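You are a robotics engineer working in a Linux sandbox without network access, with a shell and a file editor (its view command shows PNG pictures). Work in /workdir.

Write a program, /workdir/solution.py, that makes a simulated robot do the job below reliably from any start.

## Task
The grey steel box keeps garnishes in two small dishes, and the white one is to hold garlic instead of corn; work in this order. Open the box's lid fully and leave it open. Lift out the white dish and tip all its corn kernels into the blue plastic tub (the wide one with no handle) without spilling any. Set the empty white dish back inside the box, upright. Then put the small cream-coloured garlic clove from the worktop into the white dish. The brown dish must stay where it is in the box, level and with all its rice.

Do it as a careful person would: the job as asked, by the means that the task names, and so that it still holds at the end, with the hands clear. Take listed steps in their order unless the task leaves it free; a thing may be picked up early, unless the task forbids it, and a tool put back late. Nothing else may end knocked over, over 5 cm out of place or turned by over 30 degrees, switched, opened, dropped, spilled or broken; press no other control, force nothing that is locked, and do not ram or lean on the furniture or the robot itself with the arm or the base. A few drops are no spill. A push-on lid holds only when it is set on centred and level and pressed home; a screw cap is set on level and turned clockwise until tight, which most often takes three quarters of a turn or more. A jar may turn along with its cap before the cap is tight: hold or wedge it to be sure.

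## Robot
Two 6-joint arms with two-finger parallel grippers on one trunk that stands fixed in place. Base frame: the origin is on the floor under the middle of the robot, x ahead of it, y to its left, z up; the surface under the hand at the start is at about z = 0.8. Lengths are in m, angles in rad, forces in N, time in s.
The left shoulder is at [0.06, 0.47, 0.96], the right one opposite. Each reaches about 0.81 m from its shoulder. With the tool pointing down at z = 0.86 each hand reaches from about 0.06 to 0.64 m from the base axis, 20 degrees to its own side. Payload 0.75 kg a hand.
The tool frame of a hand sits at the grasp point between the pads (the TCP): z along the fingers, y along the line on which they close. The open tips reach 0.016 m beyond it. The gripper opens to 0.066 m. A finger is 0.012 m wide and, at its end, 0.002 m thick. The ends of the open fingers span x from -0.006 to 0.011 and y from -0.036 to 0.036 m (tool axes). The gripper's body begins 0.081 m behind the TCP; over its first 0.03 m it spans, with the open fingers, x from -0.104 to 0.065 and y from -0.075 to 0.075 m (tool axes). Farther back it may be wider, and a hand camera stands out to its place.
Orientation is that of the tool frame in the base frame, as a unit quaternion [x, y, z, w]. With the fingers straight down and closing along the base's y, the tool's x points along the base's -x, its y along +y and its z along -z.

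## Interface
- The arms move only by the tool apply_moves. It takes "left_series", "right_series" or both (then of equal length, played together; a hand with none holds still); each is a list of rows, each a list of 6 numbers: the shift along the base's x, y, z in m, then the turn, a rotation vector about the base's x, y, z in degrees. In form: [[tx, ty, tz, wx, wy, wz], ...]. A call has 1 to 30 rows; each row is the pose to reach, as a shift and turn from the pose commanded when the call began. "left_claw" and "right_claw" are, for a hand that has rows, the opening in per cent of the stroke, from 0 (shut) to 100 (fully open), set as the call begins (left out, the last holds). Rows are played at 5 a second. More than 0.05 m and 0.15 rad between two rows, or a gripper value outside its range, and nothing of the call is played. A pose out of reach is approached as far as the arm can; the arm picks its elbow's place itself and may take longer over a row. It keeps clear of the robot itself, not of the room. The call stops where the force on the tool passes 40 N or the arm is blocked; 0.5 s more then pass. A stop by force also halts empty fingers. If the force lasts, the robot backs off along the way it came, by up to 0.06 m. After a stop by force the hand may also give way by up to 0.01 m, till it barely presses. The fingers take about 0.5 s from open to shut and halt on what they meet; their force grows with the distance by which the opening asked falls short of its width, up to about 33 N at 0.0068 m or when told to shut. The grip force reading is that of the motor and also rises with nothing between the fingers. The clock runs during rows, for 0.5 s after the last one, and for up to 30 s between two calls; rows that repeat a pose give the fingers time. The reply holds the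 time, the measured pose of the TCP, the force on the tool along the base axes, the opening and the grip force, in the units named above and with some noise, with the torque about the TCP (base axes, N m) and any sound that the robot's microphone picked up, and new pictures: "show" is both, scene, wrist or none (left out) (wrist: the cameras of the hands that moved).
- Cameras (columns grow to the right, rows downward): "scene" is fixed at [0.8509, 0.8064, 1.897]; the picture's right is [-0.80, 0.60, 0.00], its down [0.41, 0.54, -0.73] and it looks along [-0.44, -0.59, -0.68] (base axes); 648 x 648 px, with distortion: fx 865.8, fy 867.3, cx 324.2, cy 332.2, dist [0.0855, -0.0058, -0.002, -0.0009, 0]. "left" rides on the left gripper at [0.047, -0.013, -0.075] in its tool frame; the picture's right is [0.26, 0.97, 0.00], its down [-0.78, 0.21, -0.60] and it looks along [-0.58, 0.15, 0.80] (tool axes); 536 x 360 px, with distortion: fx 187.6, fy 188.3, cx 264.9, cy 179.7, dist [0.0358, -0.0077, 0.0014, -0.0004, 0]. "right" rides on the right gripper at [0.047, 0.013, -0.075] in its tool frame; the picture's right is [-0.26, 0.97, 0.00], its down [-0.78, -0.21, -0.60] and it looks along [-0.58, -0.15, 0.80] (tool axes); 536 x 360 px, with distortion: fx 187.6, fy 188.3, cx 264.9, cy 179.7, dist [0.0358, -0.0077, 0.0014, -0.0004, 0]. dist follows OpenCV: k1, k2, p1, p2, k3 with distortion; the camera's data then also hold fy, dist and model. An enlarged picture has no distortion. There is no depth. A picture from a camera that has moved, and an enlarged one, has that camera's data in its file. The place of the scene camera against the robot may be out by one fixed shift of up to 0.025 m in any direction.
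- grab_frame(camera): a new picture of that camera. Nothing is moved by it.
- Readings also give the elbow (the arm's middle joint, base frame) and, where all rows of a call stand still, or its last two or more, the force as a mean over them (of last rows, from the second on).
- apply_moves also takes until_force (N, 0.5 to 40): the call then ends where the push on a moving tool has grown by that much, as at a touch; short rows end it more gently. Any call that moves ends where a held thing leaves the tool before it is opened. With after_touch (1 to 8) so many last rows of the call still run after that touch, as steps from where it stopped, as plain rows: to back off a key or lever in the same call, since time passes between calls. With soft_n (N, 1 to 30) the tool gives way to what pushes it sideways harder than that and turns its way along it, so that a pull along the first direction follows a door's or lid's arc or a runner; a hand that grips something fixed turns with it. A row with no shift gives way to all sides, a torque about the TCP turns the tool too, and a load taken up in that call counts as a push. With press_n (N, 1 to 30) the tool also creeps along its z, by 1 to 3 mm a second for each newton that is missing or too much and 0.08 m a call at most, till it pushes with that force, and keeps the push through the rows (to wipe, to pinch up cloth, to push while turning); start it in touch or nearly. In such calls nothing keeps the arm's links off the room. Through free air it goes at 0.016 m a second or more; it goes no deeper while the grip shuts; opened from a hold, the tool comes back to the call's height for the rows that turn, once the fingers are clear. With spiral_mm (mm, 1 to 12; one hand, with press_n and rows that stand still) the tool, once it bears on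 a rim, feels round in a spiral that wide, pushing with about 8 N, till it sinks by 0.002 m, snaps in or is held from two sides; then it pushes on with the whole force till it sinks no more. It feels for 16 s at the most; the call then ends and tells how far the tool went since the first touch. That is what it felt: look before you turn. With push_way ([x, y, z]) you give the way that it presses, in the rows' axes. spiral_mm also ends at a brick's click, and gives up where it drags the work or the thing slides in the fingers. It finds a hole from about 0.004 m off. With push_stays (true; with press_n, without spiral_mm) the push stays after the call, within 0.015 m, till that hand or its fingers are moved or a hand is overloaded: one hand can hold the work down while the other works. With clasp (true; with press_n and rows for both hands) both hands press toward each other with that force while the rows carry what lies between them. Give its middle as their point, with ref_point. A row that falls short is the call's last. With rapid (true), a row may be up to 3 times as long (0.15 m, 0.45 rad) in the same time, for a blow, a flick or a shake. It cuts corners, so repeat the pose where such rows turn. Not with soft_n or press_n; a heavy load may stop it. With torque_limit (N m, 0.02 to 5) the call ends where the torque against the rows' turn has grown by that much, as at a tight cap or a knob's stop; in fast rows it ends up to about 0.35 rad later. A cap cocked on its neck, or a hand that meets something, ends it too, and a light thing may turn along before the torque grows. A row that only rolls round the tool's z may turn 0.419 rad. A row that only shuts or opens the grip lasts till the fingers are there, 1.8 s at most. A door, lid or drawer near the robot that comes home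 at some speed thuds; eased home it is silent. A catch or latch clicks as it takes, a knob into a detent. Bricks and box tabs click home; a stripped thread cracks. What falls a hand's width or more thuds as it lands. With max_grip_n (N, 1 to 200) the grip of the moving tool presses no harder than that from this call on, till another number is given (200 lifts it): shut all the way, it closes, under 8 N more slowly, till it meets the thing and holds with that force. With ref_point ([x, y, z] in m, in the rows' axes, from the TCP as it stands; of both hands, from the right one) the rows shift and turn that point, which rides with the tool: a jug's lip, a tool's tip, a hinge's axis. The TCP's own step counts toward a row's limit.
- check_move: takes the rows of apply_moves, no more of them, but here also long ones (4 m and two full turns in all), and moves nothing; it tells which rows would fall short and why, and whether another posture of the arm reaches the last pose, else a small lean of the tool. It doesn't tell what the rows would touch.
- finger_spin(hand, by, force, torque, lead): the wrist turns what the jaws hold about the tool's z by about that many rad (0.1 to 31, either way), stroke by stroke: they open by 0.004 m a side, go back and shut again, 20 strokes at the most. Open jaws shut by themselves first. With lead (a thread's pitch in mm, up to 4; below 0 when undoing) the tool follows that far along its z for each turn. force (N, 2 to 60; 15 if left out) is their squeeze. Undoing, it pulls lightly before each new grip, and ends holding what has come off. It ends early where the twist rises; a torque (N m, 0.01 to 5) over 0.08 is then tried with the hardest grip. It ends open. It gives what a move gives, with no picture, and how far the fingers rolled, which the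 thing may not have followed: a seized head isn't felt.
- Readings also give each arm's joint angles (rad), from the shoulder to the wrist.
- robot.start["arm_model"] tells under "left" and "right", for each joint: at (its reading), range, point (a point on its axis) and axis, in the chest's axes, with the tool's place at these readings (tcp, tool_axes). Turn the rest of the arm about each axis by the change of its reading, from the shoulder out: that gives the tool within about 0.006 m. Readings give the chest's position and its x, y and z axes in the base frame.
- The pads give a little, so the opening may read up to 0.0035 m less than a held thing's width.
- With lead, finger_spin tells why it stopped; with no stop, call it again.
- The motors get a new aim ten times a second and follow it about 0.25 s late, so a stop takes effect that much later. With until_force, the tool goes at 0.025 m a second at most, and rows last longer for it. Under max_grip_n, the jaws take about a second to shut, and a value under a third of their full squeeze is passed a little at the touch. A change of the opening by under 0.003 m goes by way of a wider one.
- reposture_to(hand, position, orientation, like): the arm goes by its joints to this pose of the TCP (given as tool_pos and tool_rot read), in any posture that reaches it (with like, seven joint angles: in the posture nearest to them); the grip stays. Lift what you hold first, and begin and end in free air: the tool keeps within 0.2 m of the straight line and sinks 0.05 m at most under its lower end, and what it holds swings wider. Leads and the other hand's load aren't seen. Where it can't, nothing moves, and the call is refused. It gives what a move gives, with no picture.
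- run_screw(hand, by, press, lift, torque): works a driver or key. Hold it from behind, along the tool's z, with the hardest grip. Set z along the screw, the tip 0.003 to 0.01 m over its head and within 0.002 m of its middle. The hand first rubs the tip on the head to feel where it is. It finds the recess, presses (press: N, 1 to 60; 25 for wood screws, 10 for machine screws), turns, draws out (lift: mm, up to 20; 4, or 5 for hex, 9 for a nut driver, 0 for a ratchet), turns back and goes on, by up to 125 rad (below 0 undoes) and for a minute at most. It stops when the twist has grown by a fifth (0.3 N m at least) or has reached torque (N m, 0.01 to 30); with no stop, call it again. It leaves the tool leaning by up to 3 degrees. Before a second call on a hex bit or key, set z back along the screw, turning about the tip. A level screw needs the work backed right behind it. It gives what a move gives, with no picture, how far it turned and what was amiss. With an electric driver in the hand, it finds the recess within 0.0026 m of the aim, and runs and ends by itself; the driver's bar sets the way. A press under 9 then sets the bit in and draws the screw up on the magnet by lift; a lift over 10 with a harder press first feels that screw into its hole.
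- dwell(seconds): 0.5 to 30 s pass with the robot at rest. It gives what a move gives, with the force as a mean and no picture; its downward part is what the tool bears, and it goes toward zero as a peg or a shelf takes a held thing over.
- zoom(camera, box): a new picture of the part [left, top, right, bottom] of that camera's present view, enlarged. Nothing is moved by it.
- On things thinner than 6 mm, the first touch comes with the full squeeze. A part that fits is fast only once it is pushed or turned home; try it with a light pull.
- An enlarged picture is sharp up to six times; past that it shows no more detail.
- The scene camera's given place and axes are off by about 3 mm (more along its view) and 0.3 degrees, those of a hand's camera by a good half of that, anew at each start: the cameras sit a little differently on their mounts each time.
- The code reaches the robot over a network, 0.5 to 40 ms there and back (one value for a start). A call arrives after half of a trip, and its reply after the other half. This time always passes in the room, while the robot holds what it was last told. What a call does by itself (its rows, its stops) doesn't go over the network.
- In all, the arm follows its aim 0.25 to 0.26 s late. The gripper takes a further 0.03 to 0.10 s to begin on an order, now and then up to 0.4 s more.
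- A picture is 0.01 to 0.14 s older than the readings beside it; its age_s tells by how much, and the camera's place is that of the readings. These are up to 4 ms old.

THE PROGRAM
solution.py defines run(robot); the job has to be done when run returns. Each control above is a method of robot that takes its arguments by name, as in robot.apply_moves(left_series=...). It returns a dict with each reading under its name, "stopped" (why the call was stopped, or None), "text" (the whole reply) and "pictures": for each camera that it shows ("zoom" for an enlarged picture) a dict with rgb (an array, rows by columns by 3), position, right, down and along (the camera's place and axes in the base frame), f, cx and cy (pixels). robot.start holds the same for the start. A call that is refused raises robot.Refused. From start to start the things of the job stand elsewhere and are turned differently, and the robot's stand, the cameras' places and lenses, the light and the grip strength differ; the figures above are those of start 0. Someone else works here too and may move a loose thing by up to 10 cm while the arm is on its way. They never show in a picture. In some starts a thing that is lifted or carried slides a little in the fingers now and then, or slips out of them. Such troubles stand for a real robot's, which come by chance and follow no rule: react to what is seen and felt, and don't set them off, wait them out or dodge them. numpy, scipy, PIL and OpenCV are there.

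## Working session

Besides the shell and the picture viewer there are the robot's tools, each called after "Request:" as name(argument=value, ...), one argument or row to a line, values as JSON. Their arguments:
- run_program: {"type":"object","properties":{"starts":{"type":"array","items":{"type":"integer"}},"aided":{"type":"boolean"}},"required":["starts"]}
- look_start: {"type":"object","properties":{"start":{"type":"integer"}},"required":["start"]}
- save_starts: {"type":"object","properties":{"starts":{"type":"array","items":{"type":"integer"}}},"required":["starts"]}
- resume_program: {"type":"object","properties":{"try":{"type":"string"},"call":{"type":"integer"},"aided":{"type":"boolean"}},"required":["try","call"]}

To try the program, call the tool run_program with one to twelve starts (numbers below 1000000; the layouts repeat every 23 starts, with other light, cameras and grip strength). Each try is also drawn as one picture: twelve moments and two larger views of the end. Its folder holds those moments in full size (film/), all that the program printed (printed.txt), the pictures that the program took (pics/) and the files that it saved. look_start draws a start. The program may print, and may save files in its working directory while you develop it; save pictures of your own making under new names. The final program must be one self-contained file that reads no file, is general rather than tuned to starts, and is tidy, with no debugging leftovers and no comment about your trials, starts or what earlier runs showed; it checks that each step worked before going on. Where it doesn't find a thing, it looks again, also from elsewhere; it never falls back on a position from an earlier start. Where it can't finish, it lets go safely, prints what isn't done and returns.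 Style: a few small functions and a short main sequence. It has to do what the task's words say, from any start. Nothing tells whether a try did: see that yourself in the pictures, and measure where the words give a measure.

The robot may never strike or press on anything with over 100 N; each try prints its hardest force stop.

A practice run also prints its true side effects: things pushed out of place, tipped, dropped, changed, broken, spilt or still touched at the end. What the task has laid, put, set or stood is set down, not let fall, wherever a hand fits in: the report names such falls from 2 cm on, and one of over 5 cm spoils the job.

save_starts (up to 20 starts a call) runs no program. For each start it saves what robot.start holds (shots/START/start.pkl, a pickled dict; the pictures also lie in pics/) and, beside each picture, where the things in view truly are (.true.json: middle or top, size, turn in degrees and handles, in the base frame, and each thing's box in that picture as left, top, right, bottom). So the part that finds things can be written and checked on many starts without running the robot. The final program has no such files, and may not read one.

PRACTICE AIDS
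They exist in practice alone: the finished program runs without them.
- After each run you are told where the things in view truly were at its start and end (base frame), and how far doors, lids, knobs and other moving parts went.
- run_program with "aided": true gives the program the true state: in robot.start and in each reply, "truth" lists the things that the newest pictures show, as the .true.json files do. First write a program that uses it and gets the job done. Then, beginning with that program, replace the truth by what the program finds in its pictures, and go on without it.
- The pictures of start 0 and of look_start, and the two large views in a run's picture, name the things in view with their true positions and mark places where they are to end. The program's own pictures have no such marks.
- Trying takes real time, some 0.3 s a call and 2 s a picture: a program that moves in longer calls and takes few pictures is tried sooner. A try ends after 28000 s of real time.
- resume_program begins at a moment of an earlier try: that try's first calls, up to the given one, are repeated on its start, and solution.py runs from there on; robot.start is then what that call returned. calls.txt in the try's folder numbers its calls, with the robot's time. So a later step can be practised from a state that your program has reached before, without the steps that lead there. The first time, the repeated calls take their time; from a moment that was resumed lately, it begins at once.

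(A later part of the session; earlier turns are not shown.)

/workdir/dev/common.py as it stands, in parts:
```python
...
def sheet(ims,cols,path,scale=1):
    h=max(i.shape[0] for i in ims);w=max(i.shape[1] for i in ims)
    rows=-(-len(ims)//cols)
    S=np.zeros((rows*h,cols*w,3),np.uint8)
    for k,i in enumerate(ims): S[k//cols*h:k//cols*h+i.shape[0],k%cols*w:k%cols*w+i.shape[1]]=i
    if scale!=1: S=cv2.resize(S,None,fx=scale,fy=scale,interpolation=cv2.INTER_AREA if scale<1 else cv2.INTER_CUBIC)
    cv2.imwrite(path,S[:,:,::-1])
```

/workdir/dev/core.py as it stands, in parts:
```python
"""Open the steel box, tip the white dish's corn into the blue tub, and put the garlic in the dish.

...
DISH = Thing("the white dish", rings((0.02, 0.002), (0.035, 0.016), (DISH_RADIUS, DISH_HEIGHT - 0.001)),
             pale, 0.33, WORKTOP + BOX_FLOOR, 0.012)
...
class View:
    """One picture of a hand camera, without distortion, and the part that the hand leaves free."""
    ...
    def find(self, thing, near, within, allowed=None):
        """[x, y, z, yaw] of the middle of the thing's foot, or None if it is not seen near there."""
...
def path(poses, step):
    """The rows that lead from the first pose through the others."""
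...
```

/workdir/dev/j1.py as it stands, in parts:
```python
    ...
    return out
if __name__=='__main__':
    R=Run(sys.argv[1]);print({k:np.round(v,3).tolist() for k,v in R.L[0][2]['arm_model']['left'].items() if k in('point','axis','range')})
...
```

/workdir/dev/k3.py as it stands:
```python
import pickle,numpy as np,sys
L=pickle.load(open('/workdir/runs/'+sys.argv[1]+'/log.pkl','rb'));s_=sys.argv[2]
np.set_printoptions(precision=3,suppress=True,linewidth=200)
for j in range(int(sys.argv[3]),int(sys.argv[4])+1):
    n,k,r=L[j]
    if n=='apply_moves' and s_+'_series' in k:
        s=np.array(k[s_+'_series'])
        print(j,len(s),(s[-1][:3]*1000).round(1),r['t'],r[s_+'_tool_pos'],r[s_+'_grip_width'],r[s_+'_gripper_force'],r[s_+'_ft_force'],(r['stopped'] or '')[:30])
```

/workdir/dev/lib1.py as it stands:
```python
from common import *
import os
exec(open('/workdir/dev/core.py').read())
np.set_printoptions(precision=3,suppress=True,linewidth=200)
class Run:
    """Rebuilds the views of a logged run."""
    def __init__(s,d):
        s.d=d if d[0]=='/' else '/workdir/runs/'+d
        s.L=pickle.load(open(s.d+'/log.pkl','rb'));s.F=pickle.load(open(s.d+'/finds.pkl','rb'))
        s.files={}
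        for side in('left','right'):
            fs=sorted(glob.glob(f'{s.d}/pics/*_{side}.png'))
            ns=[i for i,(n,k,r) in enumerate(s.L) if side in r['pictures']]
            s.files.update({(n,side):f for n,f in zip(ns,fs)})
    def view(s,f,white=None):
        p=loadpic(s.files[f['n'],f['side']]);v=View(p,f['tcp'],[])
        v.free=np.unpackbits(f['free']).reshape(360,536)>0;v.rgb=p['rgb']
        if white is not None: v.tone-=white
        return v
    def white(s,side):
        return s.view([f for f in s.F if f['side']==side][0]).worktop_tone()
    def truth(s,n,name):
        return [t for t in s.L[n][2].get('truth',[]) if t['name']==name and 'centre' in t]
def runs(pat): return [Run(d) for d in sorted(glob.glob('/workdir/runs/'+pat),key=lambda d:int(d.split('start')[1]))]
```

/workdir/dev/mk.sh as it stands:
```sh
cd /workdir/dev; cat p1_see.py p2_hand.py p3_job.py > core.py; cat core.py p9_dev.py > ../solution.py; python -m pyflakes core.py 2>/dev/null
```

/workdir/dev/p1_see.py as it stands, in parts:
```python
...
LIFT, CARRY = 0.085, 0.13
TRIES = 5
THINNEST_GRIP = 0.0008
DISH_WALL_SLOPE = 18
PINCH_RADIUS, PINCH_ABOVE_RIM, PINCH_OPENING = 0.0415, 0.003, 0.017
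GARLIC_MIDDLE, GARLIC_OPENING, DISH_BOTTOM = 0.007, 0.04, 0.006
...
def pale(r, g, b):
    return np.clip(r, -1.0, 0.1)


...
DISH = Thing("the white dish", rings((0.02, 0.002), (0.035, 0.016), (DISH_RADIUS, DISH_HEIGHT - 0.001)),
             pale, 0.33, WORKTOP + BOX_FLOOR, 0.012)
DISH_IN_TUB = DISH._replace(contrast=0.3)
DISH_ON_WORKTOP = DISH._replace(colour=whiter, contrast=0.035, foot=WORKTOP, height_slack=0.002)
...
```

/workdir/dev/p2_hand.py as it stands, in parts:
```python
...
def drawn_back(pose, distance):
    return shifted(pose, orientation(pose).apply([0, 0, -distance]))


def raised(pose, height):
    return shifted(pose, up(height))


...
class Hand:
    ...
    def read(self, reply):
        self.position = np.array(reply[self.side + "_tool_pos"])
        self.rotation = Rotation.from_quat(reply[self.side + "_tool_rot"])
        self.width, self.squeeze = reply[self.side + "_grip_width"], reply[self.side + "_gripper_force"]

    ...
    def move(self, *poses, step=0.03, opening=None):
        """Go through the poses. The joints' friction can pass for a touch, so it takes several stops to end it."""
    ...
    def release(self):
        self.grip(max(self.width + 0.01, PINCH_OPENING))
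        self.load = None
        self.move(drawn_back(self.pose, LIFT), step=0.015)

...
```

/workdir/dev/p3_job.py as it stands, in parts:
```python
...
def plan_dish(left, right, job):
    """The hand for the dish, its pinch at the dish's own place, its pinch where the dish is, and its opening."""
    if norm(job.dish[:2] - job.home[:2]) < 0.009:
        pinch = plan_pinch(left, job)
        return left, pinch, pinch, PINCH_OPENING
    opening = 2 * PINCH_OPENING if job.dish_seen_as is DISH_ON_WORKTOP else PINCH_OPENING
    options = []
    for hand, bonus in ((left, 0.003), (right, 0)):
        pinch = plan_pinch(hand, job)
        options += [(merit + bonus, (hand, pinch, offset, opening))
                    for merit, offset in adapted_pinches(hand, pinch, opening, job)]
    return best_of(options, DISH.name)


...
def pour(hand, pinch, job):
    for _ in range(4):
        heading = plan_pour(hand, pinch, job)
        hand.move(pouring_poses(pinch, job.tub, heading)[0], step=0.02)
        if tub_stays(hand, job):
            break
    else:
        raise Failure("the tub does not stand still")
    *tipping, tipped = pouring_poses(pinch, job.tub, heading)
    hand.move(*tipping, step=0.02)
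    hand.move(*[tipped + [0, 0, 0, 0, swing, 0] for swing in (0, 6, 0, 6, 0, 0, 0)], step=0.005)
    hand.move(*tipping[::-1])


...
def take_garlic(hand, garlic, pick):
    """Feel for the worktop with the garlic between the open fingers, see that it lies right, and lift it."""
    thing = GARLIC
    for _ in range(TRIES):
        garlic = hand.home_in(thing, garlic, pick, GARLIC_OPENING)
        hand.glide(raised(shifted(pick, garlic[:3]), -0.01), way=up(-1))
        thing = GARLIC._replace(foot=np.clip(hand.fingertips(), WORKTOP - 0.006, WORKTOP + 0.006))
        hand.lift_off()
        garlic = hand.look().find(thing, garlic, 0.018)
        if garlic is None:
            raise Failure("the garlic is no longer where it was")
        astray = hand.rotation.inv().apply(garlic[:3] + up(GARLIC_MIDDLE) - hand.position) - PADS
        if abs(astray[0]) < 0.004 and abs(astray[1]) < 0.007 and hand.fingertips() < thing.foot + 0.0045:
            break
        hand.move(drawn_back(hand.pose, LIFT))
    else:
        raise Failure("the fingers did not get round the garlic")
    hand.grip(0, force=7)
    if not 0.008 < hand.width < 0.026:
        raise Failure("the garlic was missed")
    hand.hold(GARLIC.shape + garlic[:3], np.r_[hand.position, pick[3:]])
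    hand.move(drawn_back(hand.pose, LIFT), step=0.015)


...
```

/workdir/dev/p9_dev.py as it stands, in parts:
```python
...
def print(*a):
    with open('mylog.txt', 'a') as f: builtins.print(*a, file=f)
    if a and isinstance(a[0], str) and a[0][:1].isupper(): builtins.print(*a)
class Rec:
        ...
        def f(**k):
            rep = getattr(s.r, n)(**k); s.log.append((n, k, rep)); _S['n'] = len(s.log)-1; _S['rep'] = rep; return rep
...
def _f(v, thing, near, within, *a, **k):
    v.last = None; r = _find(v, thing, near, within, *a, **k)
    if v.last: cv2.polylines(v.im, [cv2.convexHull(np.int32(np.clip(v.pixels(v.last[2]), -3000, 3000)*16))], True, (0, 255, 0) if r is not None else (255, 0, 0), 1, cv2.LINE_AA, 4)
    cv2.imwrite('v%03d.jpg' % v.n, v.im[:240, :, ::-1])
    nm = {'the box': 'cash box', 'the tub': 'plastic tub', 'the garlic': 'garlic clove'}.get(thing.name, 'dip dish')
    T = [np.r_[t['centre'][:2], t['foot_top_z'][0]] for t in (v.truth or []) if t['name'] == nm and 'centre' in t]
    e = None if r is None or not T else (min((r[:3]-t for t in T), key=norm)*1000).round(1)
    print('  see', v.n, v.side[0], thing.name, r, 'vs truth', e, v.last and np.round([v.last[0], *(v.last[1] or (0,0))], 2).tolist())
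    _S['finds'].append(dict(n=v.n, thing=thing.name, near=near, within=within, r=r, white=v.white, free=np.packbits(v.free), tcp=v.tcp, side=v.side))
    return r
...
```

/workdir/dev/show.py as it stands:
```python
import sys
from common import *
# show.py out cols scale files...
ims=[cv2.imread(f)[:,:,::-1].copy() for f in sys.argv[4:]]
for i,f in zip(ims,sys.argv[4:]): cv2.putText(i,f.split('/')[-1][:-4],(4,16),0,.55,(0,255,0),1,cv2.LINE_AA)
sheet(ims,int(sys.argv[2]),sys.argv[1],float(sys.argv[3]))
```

```bash
cd /workdir/dev; python show.py /tmp/a.png 3 1.0 ../runs/034_start100/v{347,355,362}.jpg ../runs/034_start102/v{088,095,101}.jpg;  F='s/  */ /g; s/\[ /[/g; s/ \]/]/g; s/the //; s/vs truth/e/; s/0\.\([0-9]\)/.\1/g; s/array//g'; grep "^2[67][0-9] l" ../runs/034_start102/mylog.txt | sed -e "$F" | cut -c1-190; python k3.py 034_start102 left 275 279
```

```text
261 l glide [.3848 -.0994 .8456] err [.2 .5 -.2] w .0168 [[1,-2,5 0,-1,1 -2,2,-3 -1,0,-2 0,0,0 0,0,0]]
262 l grip 0 w .0025 moved [.6 -.8 -.4]
263 l t310 to [.3886 -.1049 .9768] [-58. 27. 48.] err [-5.1 11.6 -35.8] F [-1. 0. -11.] w .0025 
264 l t313 to [.3841 -.0969 .9768] [-58. 27. 48.] err [-1.1 5.2 -3.4] F [-17. 30. -8.] w .0024 
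265 l t314 to [.3884 -.1034 .9258] [-58. 27. 48.] err [-1. 4.7 -2.] F [6. -8. 6.] w .0024 
277 l glide [.3884 -.1034 .8428] err [1.1 -.9 1.] w .0024 [[0,3,-2 0,0,1 1,-2,4 -1,1,-10 -1,0,8 0,-1,3 0,-1,1 0,0,0 0,1,0 1,1,-1 1,0,2 1,-1,1]]
278 l grip .017 w .0173 moved [-.8 .6 -1.9]
279 l t326 to [.3685 -.0756 .916] [-58. 27. 48.] err [.1 3.9 -22.2] F [13. -24. -2.] w .0173 
275 1 [-0.5 -0.5 -3.5] 321.2 [0.3892, -0.1025, 0.8449] 0.0024 32.5 [-2.4, 3.1, 4.1] 
276 1 [-0.8 -0.9 -2.1] 321.9 [0.3897, -0.1037, 0.8448] 0.0024 33.1 [5.7, -8.7, 7.2] 
277 1 [-1.3  0.3 -2. ] 322.6 [0.3895, -0.1043, 0.8438] 0.0024 32.7 [9.3, -17.0, 8.8] 
278 5 [0. 0. 0.] 324.4 [0.3887, -0.1037, 0.8419] 0.0173 0.1 [-4.5, 6.3, 4.0] 
279 6 [-20.3  32.8  75.7] 326.1 [0.3686, -0.0717, 0.8938] 0.0173 0.0 [13.2, -23.7, -1.8] 
```

View /tmp/a.png

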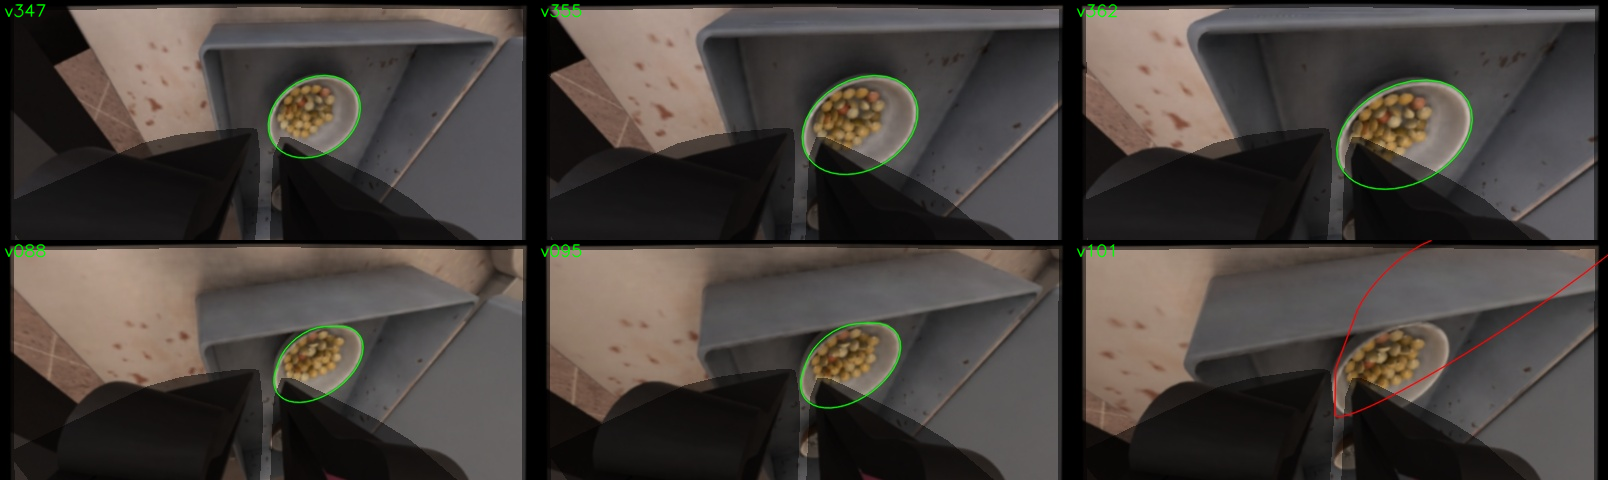

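```bash
cd /workdir/dev; cat > k8.py <<'E'
from lib1 import *
import sys
def dishat(L,i):
    for j in range(i,-1,-1):
        T=[t for t in L[j][2].get('truth',[]) if t['name']=='dip dish' and 'centre' in t]
        if T: return max(T,key=lambda t:t['centre'][1])
S={'left':[],'right':[]}
for R in sum([runs(a+'_start*') for a in sys.argv[1:]],[]):
    L=R.L;o=[]
    for s in S:
      for g in [i for i,(n,k,r) in enumerate(L) if k.get(s+'_claw')==0 and k.get('max_grip_n')==200]:
        r=L[g][2];rot=Rotation.from_quat(r[s+'_tool_rot']);p=np.array(r[s+'_tool_pos']);p0=np.array(L[g-1][2][s+'_tool_pos'])
        a,b=dishat(L,g-7),dishat(L,g)
        if a is None or b is None: continue
        y=rot.apply([0,1,0]);y[2]=0;y/=norm(y);y*=np.sign(y@(p-a['centre']))
        d=(np.array(b['centre'])-a['centre']-(p-p0))@y*1e3
        S[s].append(d);o.append(f"{s[0]}{d:.0f}")
    if len(o)>2: print(R.d[-12:],*o)
for s,v in S.items(): print(s,len(v),np.median(v).round(1),np.std(v).round(1),np.sort(v).round().astype(int))
E
python k8.py 015 016 029 031 034
cat > c5.py <<'E'
from lib1 import *
out=[]
for d,n in (('034_start102',101),('029_start113',119),('034_start100',362),('029_start117',54)):
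    R=Run(d);f=min(R.F,key=lambda f:abs(f['n']-n));v=R.view(f,f['white']);r,g,b=v.tone.transpose(2,0,1)
    for x,lo,hi in ((r,-1.2,.2),(b-r,-.2,.5),(r-1.5*np.clip(b-r-.1,0,1),-1.2,.2)):
        out.append(cv2.applyColorMap(np.uint8(np.clip((x-lo)/(hi-lo),0,1)*255),cv2.COLORMAP_JET)[:240,:,::-1]*v.free[:240,:,None])
sheet(out,3,'/tmp/a.png',0.9)
E
python c5.py
```

```text
031_start113 l1 l0 r5 r3 r4
034_start100 l4 l3 l2 l4 l5 l-12 r4
034_start102 l-3 l-3 l-1 l-5 l-0 l1 r4
034_start113 l2 l2 l5 l5 l3 l2 r0 r6
034_start117 l-2 l-3 l-3 l-0 l1 l2 r0 r1
034_start123 l6 l4 l7 l6 l6 r5 r4 r3
left 61 2.1 3.4 [-12  -5  -3  -3  -3  -3  -3  -2  -2  -2  -1  -1  -1  -1   0   0   0   0   0   0   1   1   1   1   1   1   2   2   2   2   2   2   2   2   3   3   3   3   3   3   4   4   4   4   4   5   5   5   5
   5   5   5   5   5   6   6   6   6   6   6   7]
right 12 3.8 1.7 [0 0 1 3 3 4 4 4 4 5 5 6]
```

View /tmp/a.png

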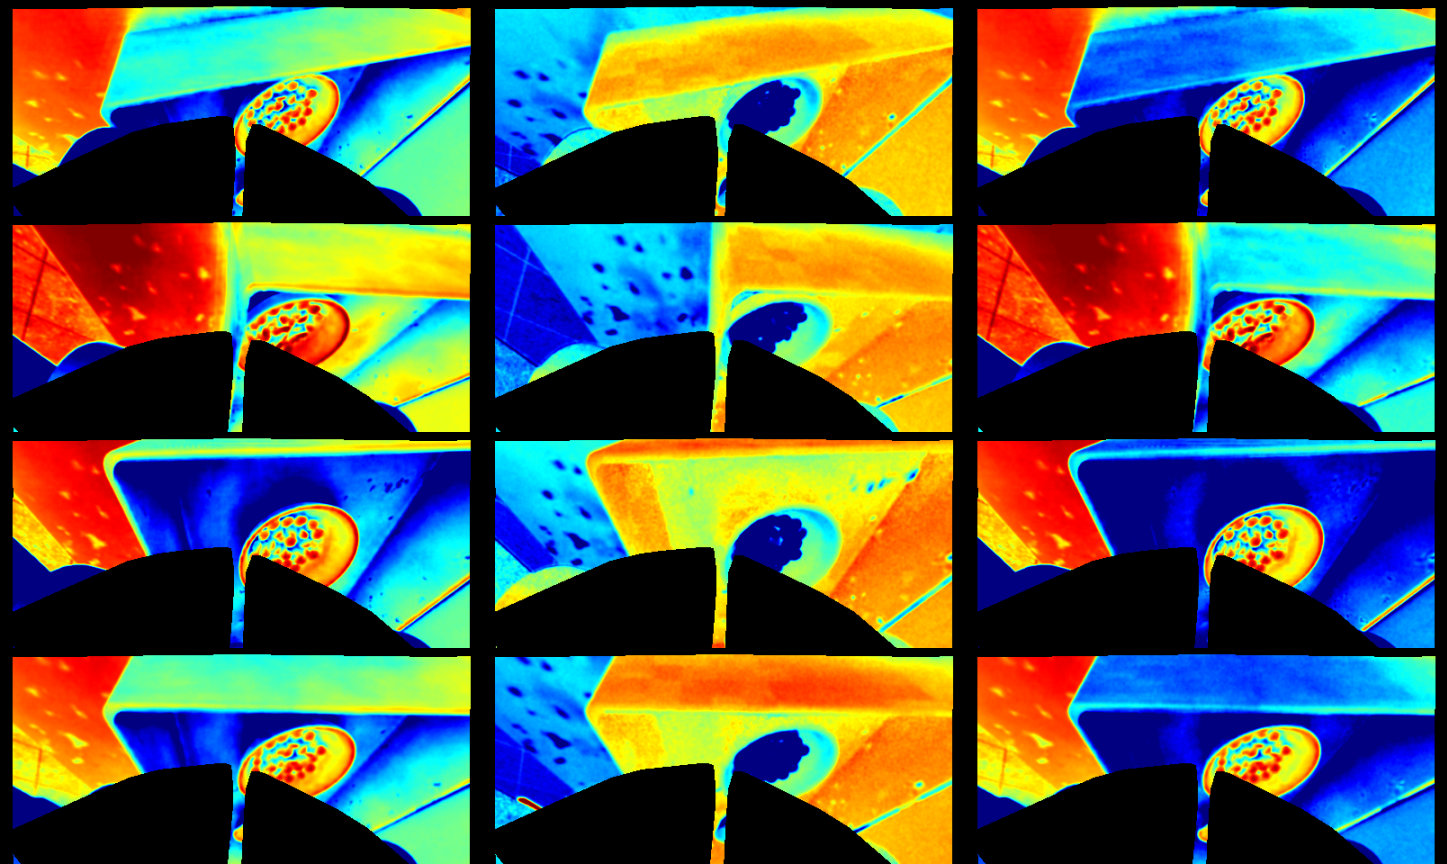

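```bash
cd /workdir/dev; nproc; cat > t10.py <<'E'
from lib1 import *
import sys,multiprocessing as mp
def new(r,g,b): return np.clip(r-1.5*np.clip(b-r-.1,0,.3),-1.2,.1)
def job(d):
    R=Run(d);out=[]
    for f in R.F:
        if f['thing']!='the white dish' or np.size(f['within'])>1: continue
        v=R.view(f,f['white']);res=[]
        for th in (DISH,DISH._replace(colour=new)):
            lv=[];con=View.contrast
            v.contrast=lambda t,p:(lv.append(con(v,t,p)),lv[-1])[1]
            r=v.find(th._replace(contrast=.1),f['near'],f['within']);m=lv[-1] if lv else None
            res.append((r,m and m[0]-m[1]))
        T=[np.r_[t['centre'][:2],t['foot_top_z'][0]] for t in R.truth(f['n'],'dip dish')]
        t=max(T,key=lambda t:t[1]) if T else None
        out.append((d[-12:],f['n'],f['side'],f['within'],f['near'],t,res))
    return out
if __name__=='__main__':
    ds=[d for p in('016','017','018','019','020','021','022','023','024','025','026','029','031','034') for d in glob.glob(f'/workdir/runs/{p}_start*') if os.path.exists(d+'/finds.pkl')]
    with mp.Pool() as P: out=sum(P.map(job,ds,1),[])
    pickle.dump(out,open('/tmp/t10.pkl','wb'))
E
time OMP_NUM_THREADS=1 OPENBLAS_NUM_THREADS=1 python t10.py; cat > t11.py <<'E'
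import pickle,numpy as np
np.set_printoptions(precision=2,suppress=True,linewidth=200)
O=pickle.load(open('/tmp/t10.pkl','rb'));print(len(O))
C=[[],[]];D=[]
for d,n,s,w,near,t,res in O:
    there=t is not None and np.abs(t[:2]-near[:2]).max()<w+.02
    e=[None if r is None or t is None else ((r[:3]-t)*1e3).round() for r,c in res]
    if there and all(x is not None for x in e):
        for k in(0,1): C[k].append(res[k][1])
        D.append((res[1][0]-res[0][0])[:3]*1e3)
        if np.abs(D[-1]).max()>4 or res[1][1]<.42: print('diff',d,n,s,e,np.array([c for r,c in res]))
    else: print('there' if there else 'ABSENT',d,n,s,w,e,[c and round(c,2) for r,c in res],[r is not None for r,c in res])
for k in(0,1): print(np.percentile(C[k],[0,1,5,50,95]))
print(np.mean(D,0),np.std(D,0))
E
python t11.py | tail -50
```

```text
2
ABSENT 024_start103 14 left 0.012 [None, None] [np.float64(0.29), np.float64(0.38)] [False, False]
ABSENT 024_start103 19 left 0.036000000000000004 [array([  12., -138.,   10.]), array([  11., -136.,   16.])] [np.float64(0.15), np.float64(0.13)] [True, True]
ABSENT 024_start103 28 left 0.048 [None, None] [np.float64(0.36), np.float64(0.43)] [False, False]
ABSENT 024_start103 30 left 0.012 [None, None] [np.float64(0.25), np.float64(0.33)] [False, False]
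ABSENT 024_start103 35 left 0.036000000000000004 [array([  10., -136.,   15.]), array([   8., -137.,   20.])] [np.float64(0.16), np.float64(0.13)] [True, True]
ABSENT 024_start103 44 left 0.048 [None, None] [np.float64(0.32), np.float64(0.42)] [False, False]
ABSENT 024_start103 46 left 0.012 [None, None] [np.float64(0.24), np.float64(0.32)] [False, False]
ABSENT 024_start103 51 left 0.036000000000000004 [array([  18., -104.,   29.]), None] [np.float64(0.2), np.float64(0.2)] [True, False]
ABSENT 024_start103 59 left 0.048 [None, None] [np.float64(0.32), np.float64(0.42)] [False, False]
ABSENT 024_start103 61 left 0.012 [None, None] [np.float64(0.25), np.float64(0.33)] [False, False]
ABSENT 024_start103 66 left 0.036000000000000004 [None, None] [np.float64(0.21), np.float64(0.18)] [False, False]
ABSENT 025_start103 12 left 0.048 [None, None] [np.float64(0.17), np.float64(0.41)] [False, False]
ABSENT 025_start103 14 left 0.012 [None, None] [np.float64(0.26), np.float64(0.34)] [False, False]
diff 025_start103 19 left [array([-4.,  4.,  3.]), array([-3.,  5.,  5.])] [0.41 0.41]
diff 025_start103 26 left [array([-3.,  5.,  0.]), array([-3.,  6.,  1.])] [0.38 0.38]
diff 025_start103 34 left [array([-2.,  3., -1.]), array([-2.,  4.,  0.])] [0.37 0.37]
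ABSENT 025_start103 51 left 0.048 [None, None] [np.float64(0.32), np.float64(0.41)] [False, False]
ABSENT 025_start103 53 left 0.012 [None, None] [np.float64(0.27), np.float64(0.36)] [False, False]
there 025_start103 58 left 0.036000000000000004 [None, None] [np.float64(0.55), np.float64(0.63)] [False, False]
there 025_start103 65 left 0.036000000000000004 [None, None] [np.float64(0.21), np.float64(0.64)] [False, False]
there 025_start103 72 left 0.036000000000000004 [None, None] [np.float64(0.33), np.float64(0.34)] [False, False]
ABSENT 025_start103 88 left 0.048 [None, None] [np.float64(0.32), np.float64(0.42)] [False, False]
ABSENT 025_start103 90 left 0.012 [None, None] [np.float64(0.29), np.float64(0.38)] [False, False]
there 025_start103 95 left 0.036000000000000004 [None, None] [np.float64(0.52), np.float64(0.69)] [False, False]
there 025_start103 103 left 0.036000000000000004 [None, None] [np.float64(0.3), np.float64(0.3)] [False, False]
diff 025_start103 110 left [array([-11.,  61.,  26.]), array([-11.,  61.,  26.])] [0.34 0.34]
ABSENT 025_start103 126 left 0.048 [None, None] [np.float64(0.32), np.float64(0.4)] [False, False]
ABSENT 025_start103 128 left 0.012 [None, None] [np.float64(0.26), np.float64(0.35)] [False, False]
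there 025_start103 133 left 0.036000000000000004 [None, None] [np.float64(0.49), np.float64(0.56)] [False, False]
there 025_start103 141 left 0.036000000000000004 [None, None] [np.float64(0.31), np.float64(0.32)] [False, False]
diff 025_start103 147 left [array([-11.,  58.,  27.]), array([-11.,  58.,  26.])] [0.34 0.35]
ABSENT 026_start103 12 left 0.048 [None, None] [np.float64(0.32), np.float64(0.41)] [False, False]
ABSENT 026_start103 14 left 0.012 [None, None] [np.float64(0.27), np.float64(0.35)] [False, False]
diff 026_start103 26 left [array([-4.,  4., -0.]), array([-4.,  5.,  1.])] [0.4  0.41]
there 026_start103 33 left 0.036000000000000004 [array([-2.,  5., -0.]), None] [np.float64(0.36), np.float64(0.56)] [True, False]
diff 029_start118 47 left [array([ 3., 10., -0.]), array([ 5.,  4., -5.])] [0.61 0.79]
diff 029_start113 113 left [array([0., 3., 1.]), array([4., 0., 1.])] [0.38 0.56]
diff 029_start113 119 left [array([-1.,  5.,  9.]), array([3., 0., 1.])] [0.38 0.53]
ABSENT 029_start113 141 left 0.048 [None, None] [None, None] [False, False]
ABSENT 029_start113 143 left 0.012 [None, None] [np.float64(0.0), np.float64(0.0)] [False, False]
ABSENT 029_start113 148 left 0.036000000000000004 [None, None] [np.float64(0.5), np.float64(0.58)] [True, False]
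diff 029_start112 73 left [array([-2., -3.,  3.]), array([ 2., -5.,  1.])] [0.51 0.72]
diff 029_start112 81 left [array([ 1., -4.,  3.]), array([ 7., -6.,  3.])] [0.42 0.63]
diff 031_start113 63 right [array([-2., -4., 19.]), array([-0., -3.,  9.])] [0.58 0.75]
diff 031_start113 68 right [array([-1., -4., 16.]), array([-0., -3.,  9.])] [0.57 0.74]
there 034_start102 101 left 0.036000000000000004 [None, array([-1.,  2.,  9.])] [np.float64(0.21), np.float64(0.64)] [False, True]
diff 034_start102 301 right [array([-3.,  1.,  8.]), array([-2.,  3.,  2.])] [0.6  0.77]
[0.34 0.38 0.48 0.62 0.75]
[0.34 0.41 0.64 0.79 0.88]
[ 0.44 -0.22  0.1 ] [0.64 0.57 0.97]
real	8m7.316s
user	15m0.275s
sys	0m13.391s
```

```bash
cd /workdir/dev; python t11.py | grep -v "02[456]_start" | sed 's/np.float64//g; s/array//g; s/0000000000004//' | head -32 | cut -c1-130; python - <<'E'
import pickle,numpy as np
O=pickle.load(open('/tmp/t10.pkl','rb'))
print('tub',[(d[:3],n,np.round([c for r,c in res],2).tolist()) for d,n,s,w,near,t,res in O if t is not None and near[1]>.1 and abs(t[:2]-near[:2]).max()<.03 and d[:3]<'024' and res[1][1]])
print('box',np.sort([res[1][1] for d,n,s,w,near,t,res in O if t is not None and near[1]<.07 and abs(t[:2]-near[:2]).max()<.06 and not '024'<=d[:3]<='026' and res[1][1]])[:12].round(2))
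E
```

```text
610
ABSENT 016_start100 80 left 0.048 [None, None] [(0.22), (0.23)] [False, False]
ABSENT 016_start100 82 left 0.048 [None, None] [(0.2), (0.2)] [False, False]
ABSENT 016_start100 84 left 0.048 [([ -2., 122.,  20.]), ([ -2., 124.,  20.])] [(0.24), (0.23)] [True, True]
ABSENT 016_start100 86 left 0.048 [None, None] [(0.19), (0.16)] [False, False]
ABSENT 016_start100 88 left 0.048 [([-54.,  96.,  20.]), ([-49.,  97.,  26.])] [(0.15), (0.17)] [True, True]
ABSENT 016_start100 95 left 0.048 [None, None] [(0.23), (0.23)] [False, False]
ABSENT 016_start100 97 left 0.048 [None, None] [(0.17), (0.17)] [False, False]
ABSENT 016_start100 99 left 0.048 [([ -2., 121.,  21.]), ([ -0., 122.,  20.])] [(0.25), (0.23)] [True, True]
ABSENT 016_start100 101 left 0.048 [([  40., -215.,   20.]), None] [(0.18), (0.19)] [True, False]
ABSENT 016_start100 103 left 0.048 [([-51.,  93.,  15.]), ([-47.,  95.,  28.])] [(0.14), (0.17)] [True, True]
ABSENT 017_start100 11 left 0.048 [None, None] [(0.2), (0.19)] [False, False]
ABSENT 017_start100 13 left 0.048 [None, None] [(0.16), (0.17)] [False, False]
ABSENT 017_start100 15 left 0.048 [([ -3., 124.,  23.]), None] [(0.26), (0.3)] [True, False]
ABSENT 017_start100 17 left 0.048 [None, None] [(0.19), (0.19)] [False, False]
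ABSENT 017_start100 19 left 0.048 [([-55.,  98.,  24.]), ([-43.,  99.,  24.])] [(0.15), (0.16)] [True, True]
ABSENT 018_start103 12 left 0.048 [None, None] [(0.18), (0.44)] [False, False]
ABSENT 018_start103 14 left 0.048 [None, None] [(0.17), (0.16)] [False, False]
ABSENT 018_start103 16 left 0.048 [([  53., -126.,   13.]), ([  54., -125.,   14.])] [(0.22), (0.23)] [True, True]
ABSENT 018_start103 18 left 0.048 [([  14., -120.,   15.]), ([  14., -111.,   21.])] [(0.18), (0.19)] [True, True]
ABSENT 018_start103 20 left 0.048 [([   6., -145.,   24.]), None] [(0.12), (0.3)] [True, False]
ABSENT 018_start103 22 left 0.012 [None, None] [(0.22), (0.31)] [False, False]
ABSENT 018_start103 24 left 0.012 [None, None] [None, (0.27)] [False, False]
ABSENT 018_start103 26 left 0.012 [None, None] [None, None] [False, False]
ABSENT 018_start103 28 left 0.012 [None, None] [(0.32), (0.43)] [False, False]
ABSENT 018_start103 30 left 0.012 [None, None] [(-0.06), None] [False, False]
ABSENT 018_start103 37 left 0.048 [None, None] [(0.18), (0.42)] [False, False]
ABSENT 018_start103 39 left 0.048 [None, None] [(0.18), (0.13)] [False, False]
ABSENT 018_start103 41 left 0.048 [([  53., -125.,   14.]), ([  55., -123.,   16.])] [(0.24), (0.25)] [True, True]
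ABSENT 018_start103 43 left 0.048 [([  14., -123.,   12.]), ([  15., -114.,   18.])] [(0.17), (0.18)] [True, True]
ABSENT 018_start103 45 left 0.048 [None, None] [(0.13), (0.22)] [False, False]
ABSENT 018_start103 47 left 0.012 [None, None] [(0.23), (0.32)] [False, False]
tub [('017', 21, [0.53, 0.64]), ('017', 24, [0.52, 0.63]), ('017', 32, [0.39, 0.49]), ('017', 38, [0.4, 0.49]), ('019', 22, [0.54, 0.7]), ('019', 25, [0.59, 0.75]), ('019', 33, [0.54, 0.69]), ('019', 39, [0.41, 0.55]), ('022', 21, [0.85, 0.96]), ('022', 24, [0.85, 0.96]), ('022', 32, [0.77, 0.88]), ('022', 38, [0.73, 0.83])]
box [0.53 0.53 0.55 0.56 0.57 0.58 0.59 0.6  0.63 0.63 0.63 0.63]
```

```bash
cd /workdir/dev; python - <<'E'
def sub(f,a,b):
    s=open(f).read(); assert s.count(a)==1,(f,a,s.count(a)); open(f,'w').write(s.replace(a,b))
H='p2_hand.py';J='p3_job.py';S='p1_see.py'
sub(S,"    return np.clip(r, -1.0, 0.1)","    return np.clip(r - 1.5 * np.clip(b - r - 0.1, 0, 0.3), -1.2, 0.1)")
sub(S,"pale, 0.33,","pale, 0.4,")
sub(S,"DISH._replace(contrast=0.3)","DISH._replace(contrast=0.36)")
sub(S,"PINCH_OPENING = 0.0415, 0.003, 0.017","PINCH_OPENING, WIDE_PINCH = 0.0405, 0.003, 0.021, 0.034")
sub(S,"TRIES = 5","TRIES = 8")
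sub(J,"2 * PINCH_OPENING if","WIDE_PINCH if")
sub(J,"(left, 0.003)","(left, 0.005)")
sub(J,'''    for _ in range(TRIES):
        garlic = hand.home_in''','''    for _ in range(4):
        garlic = hand.home_in''')
sub(J,"        hand.move(drawn_back(hand.pose, LIFT))","        hand.move(raised(hand.pose, LIFT))")
sub(J,"    hand.move(drawn_back(hand.pose, LIFT), step=0.015)","    hand.move(raised(hand.pose, LIFT), step=0.015)")
sub(H,"self.move(drawn_back(self.pose, LIFT), step=0.015)","self.move(raised(self.pose, LIFT), step=0.015)")
sub(H,"max(self.width + 0.01, PINCH_OPENING)","max(self.width + 0.01, 0.018)")
E
sh mk.sh; python t9.py | sed 's/np.float64//g' | awk 'NR%11==1 || NR%11==2|| NR%11==4 || NR%11==0'
```

```text
0 ((0.43), (-0.12)) home pinches [-70.  15.  36.] [ 63.  15. -35.]
    (-0.012, 0) right side 229 [103.  15. -35.] slope 9 room 14.0 1.2s
    (-0.044, 0) right side 261 [136.  15. -35.] slope 9 room 16.7 1.2s
    (0, -0.028) left side 138 [-74.  22.  56.] slope 19 room 8.1 1.3s
2 ((0.48), (-0.12)) home pinches [-67.  24.  31.] [ 59.  12. -39.]
    (-0.012, 0) right side 225 [ 96.  12. -39.] slope 8 room 11.0 1.1s
    (-0.044, 0) right side 257 [128.  12. -39.] slope 8 room 12.5 1.1s
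    (0, -0.028) right side 192 [ 63.  12. -39.] slope 8 room 11.0 0.9s
4 ((0.43), (-0.07)) home pinches [-68.  12.  38.] [ 66.  12. -40.]
    (-0.012, 0) left side 157 [-129.   10.  -15.] slope -3 room 8.3 1.3s
    (-0.044, 0) left side 274 [-50.  16. -53.] slope -13 room 12.6 1.3s
    (0, -0.028) left side 171 [-61.  12.  38.] slope 7 room 11.1 1.1s
10 ((0.43), (-0.17)) home pinches [-58.  27.  40.] [ 59.  12. -39.]
    (-0.012, 0) right side 225 [ 96.  12. -39.] slope 8 room 11.0 1.1s
    (-0.044, 0) right side 258 [129.  12. -39.] slope 8 room 12.9 1.3s
    (0, -0.028) right side 192 [ 63.  12. -39.] slope 8 room 11.0 1.0s
20 ((0.43), (-0.02)) home pinches [-64.  12.  42.] [ 69.  15. -37.]
    (-0.012, 0) left side 250 [-2.  9. 18.] slope 3 room 17.2 1.3s
    (-0.044, 0) left side 277 [ -6.   9. -12.] slope -2 room 14.2 1.3s
    (0, -0.028) left side 159 [-70.  12.  42.] slope 8 room 10.7 1.2s
```

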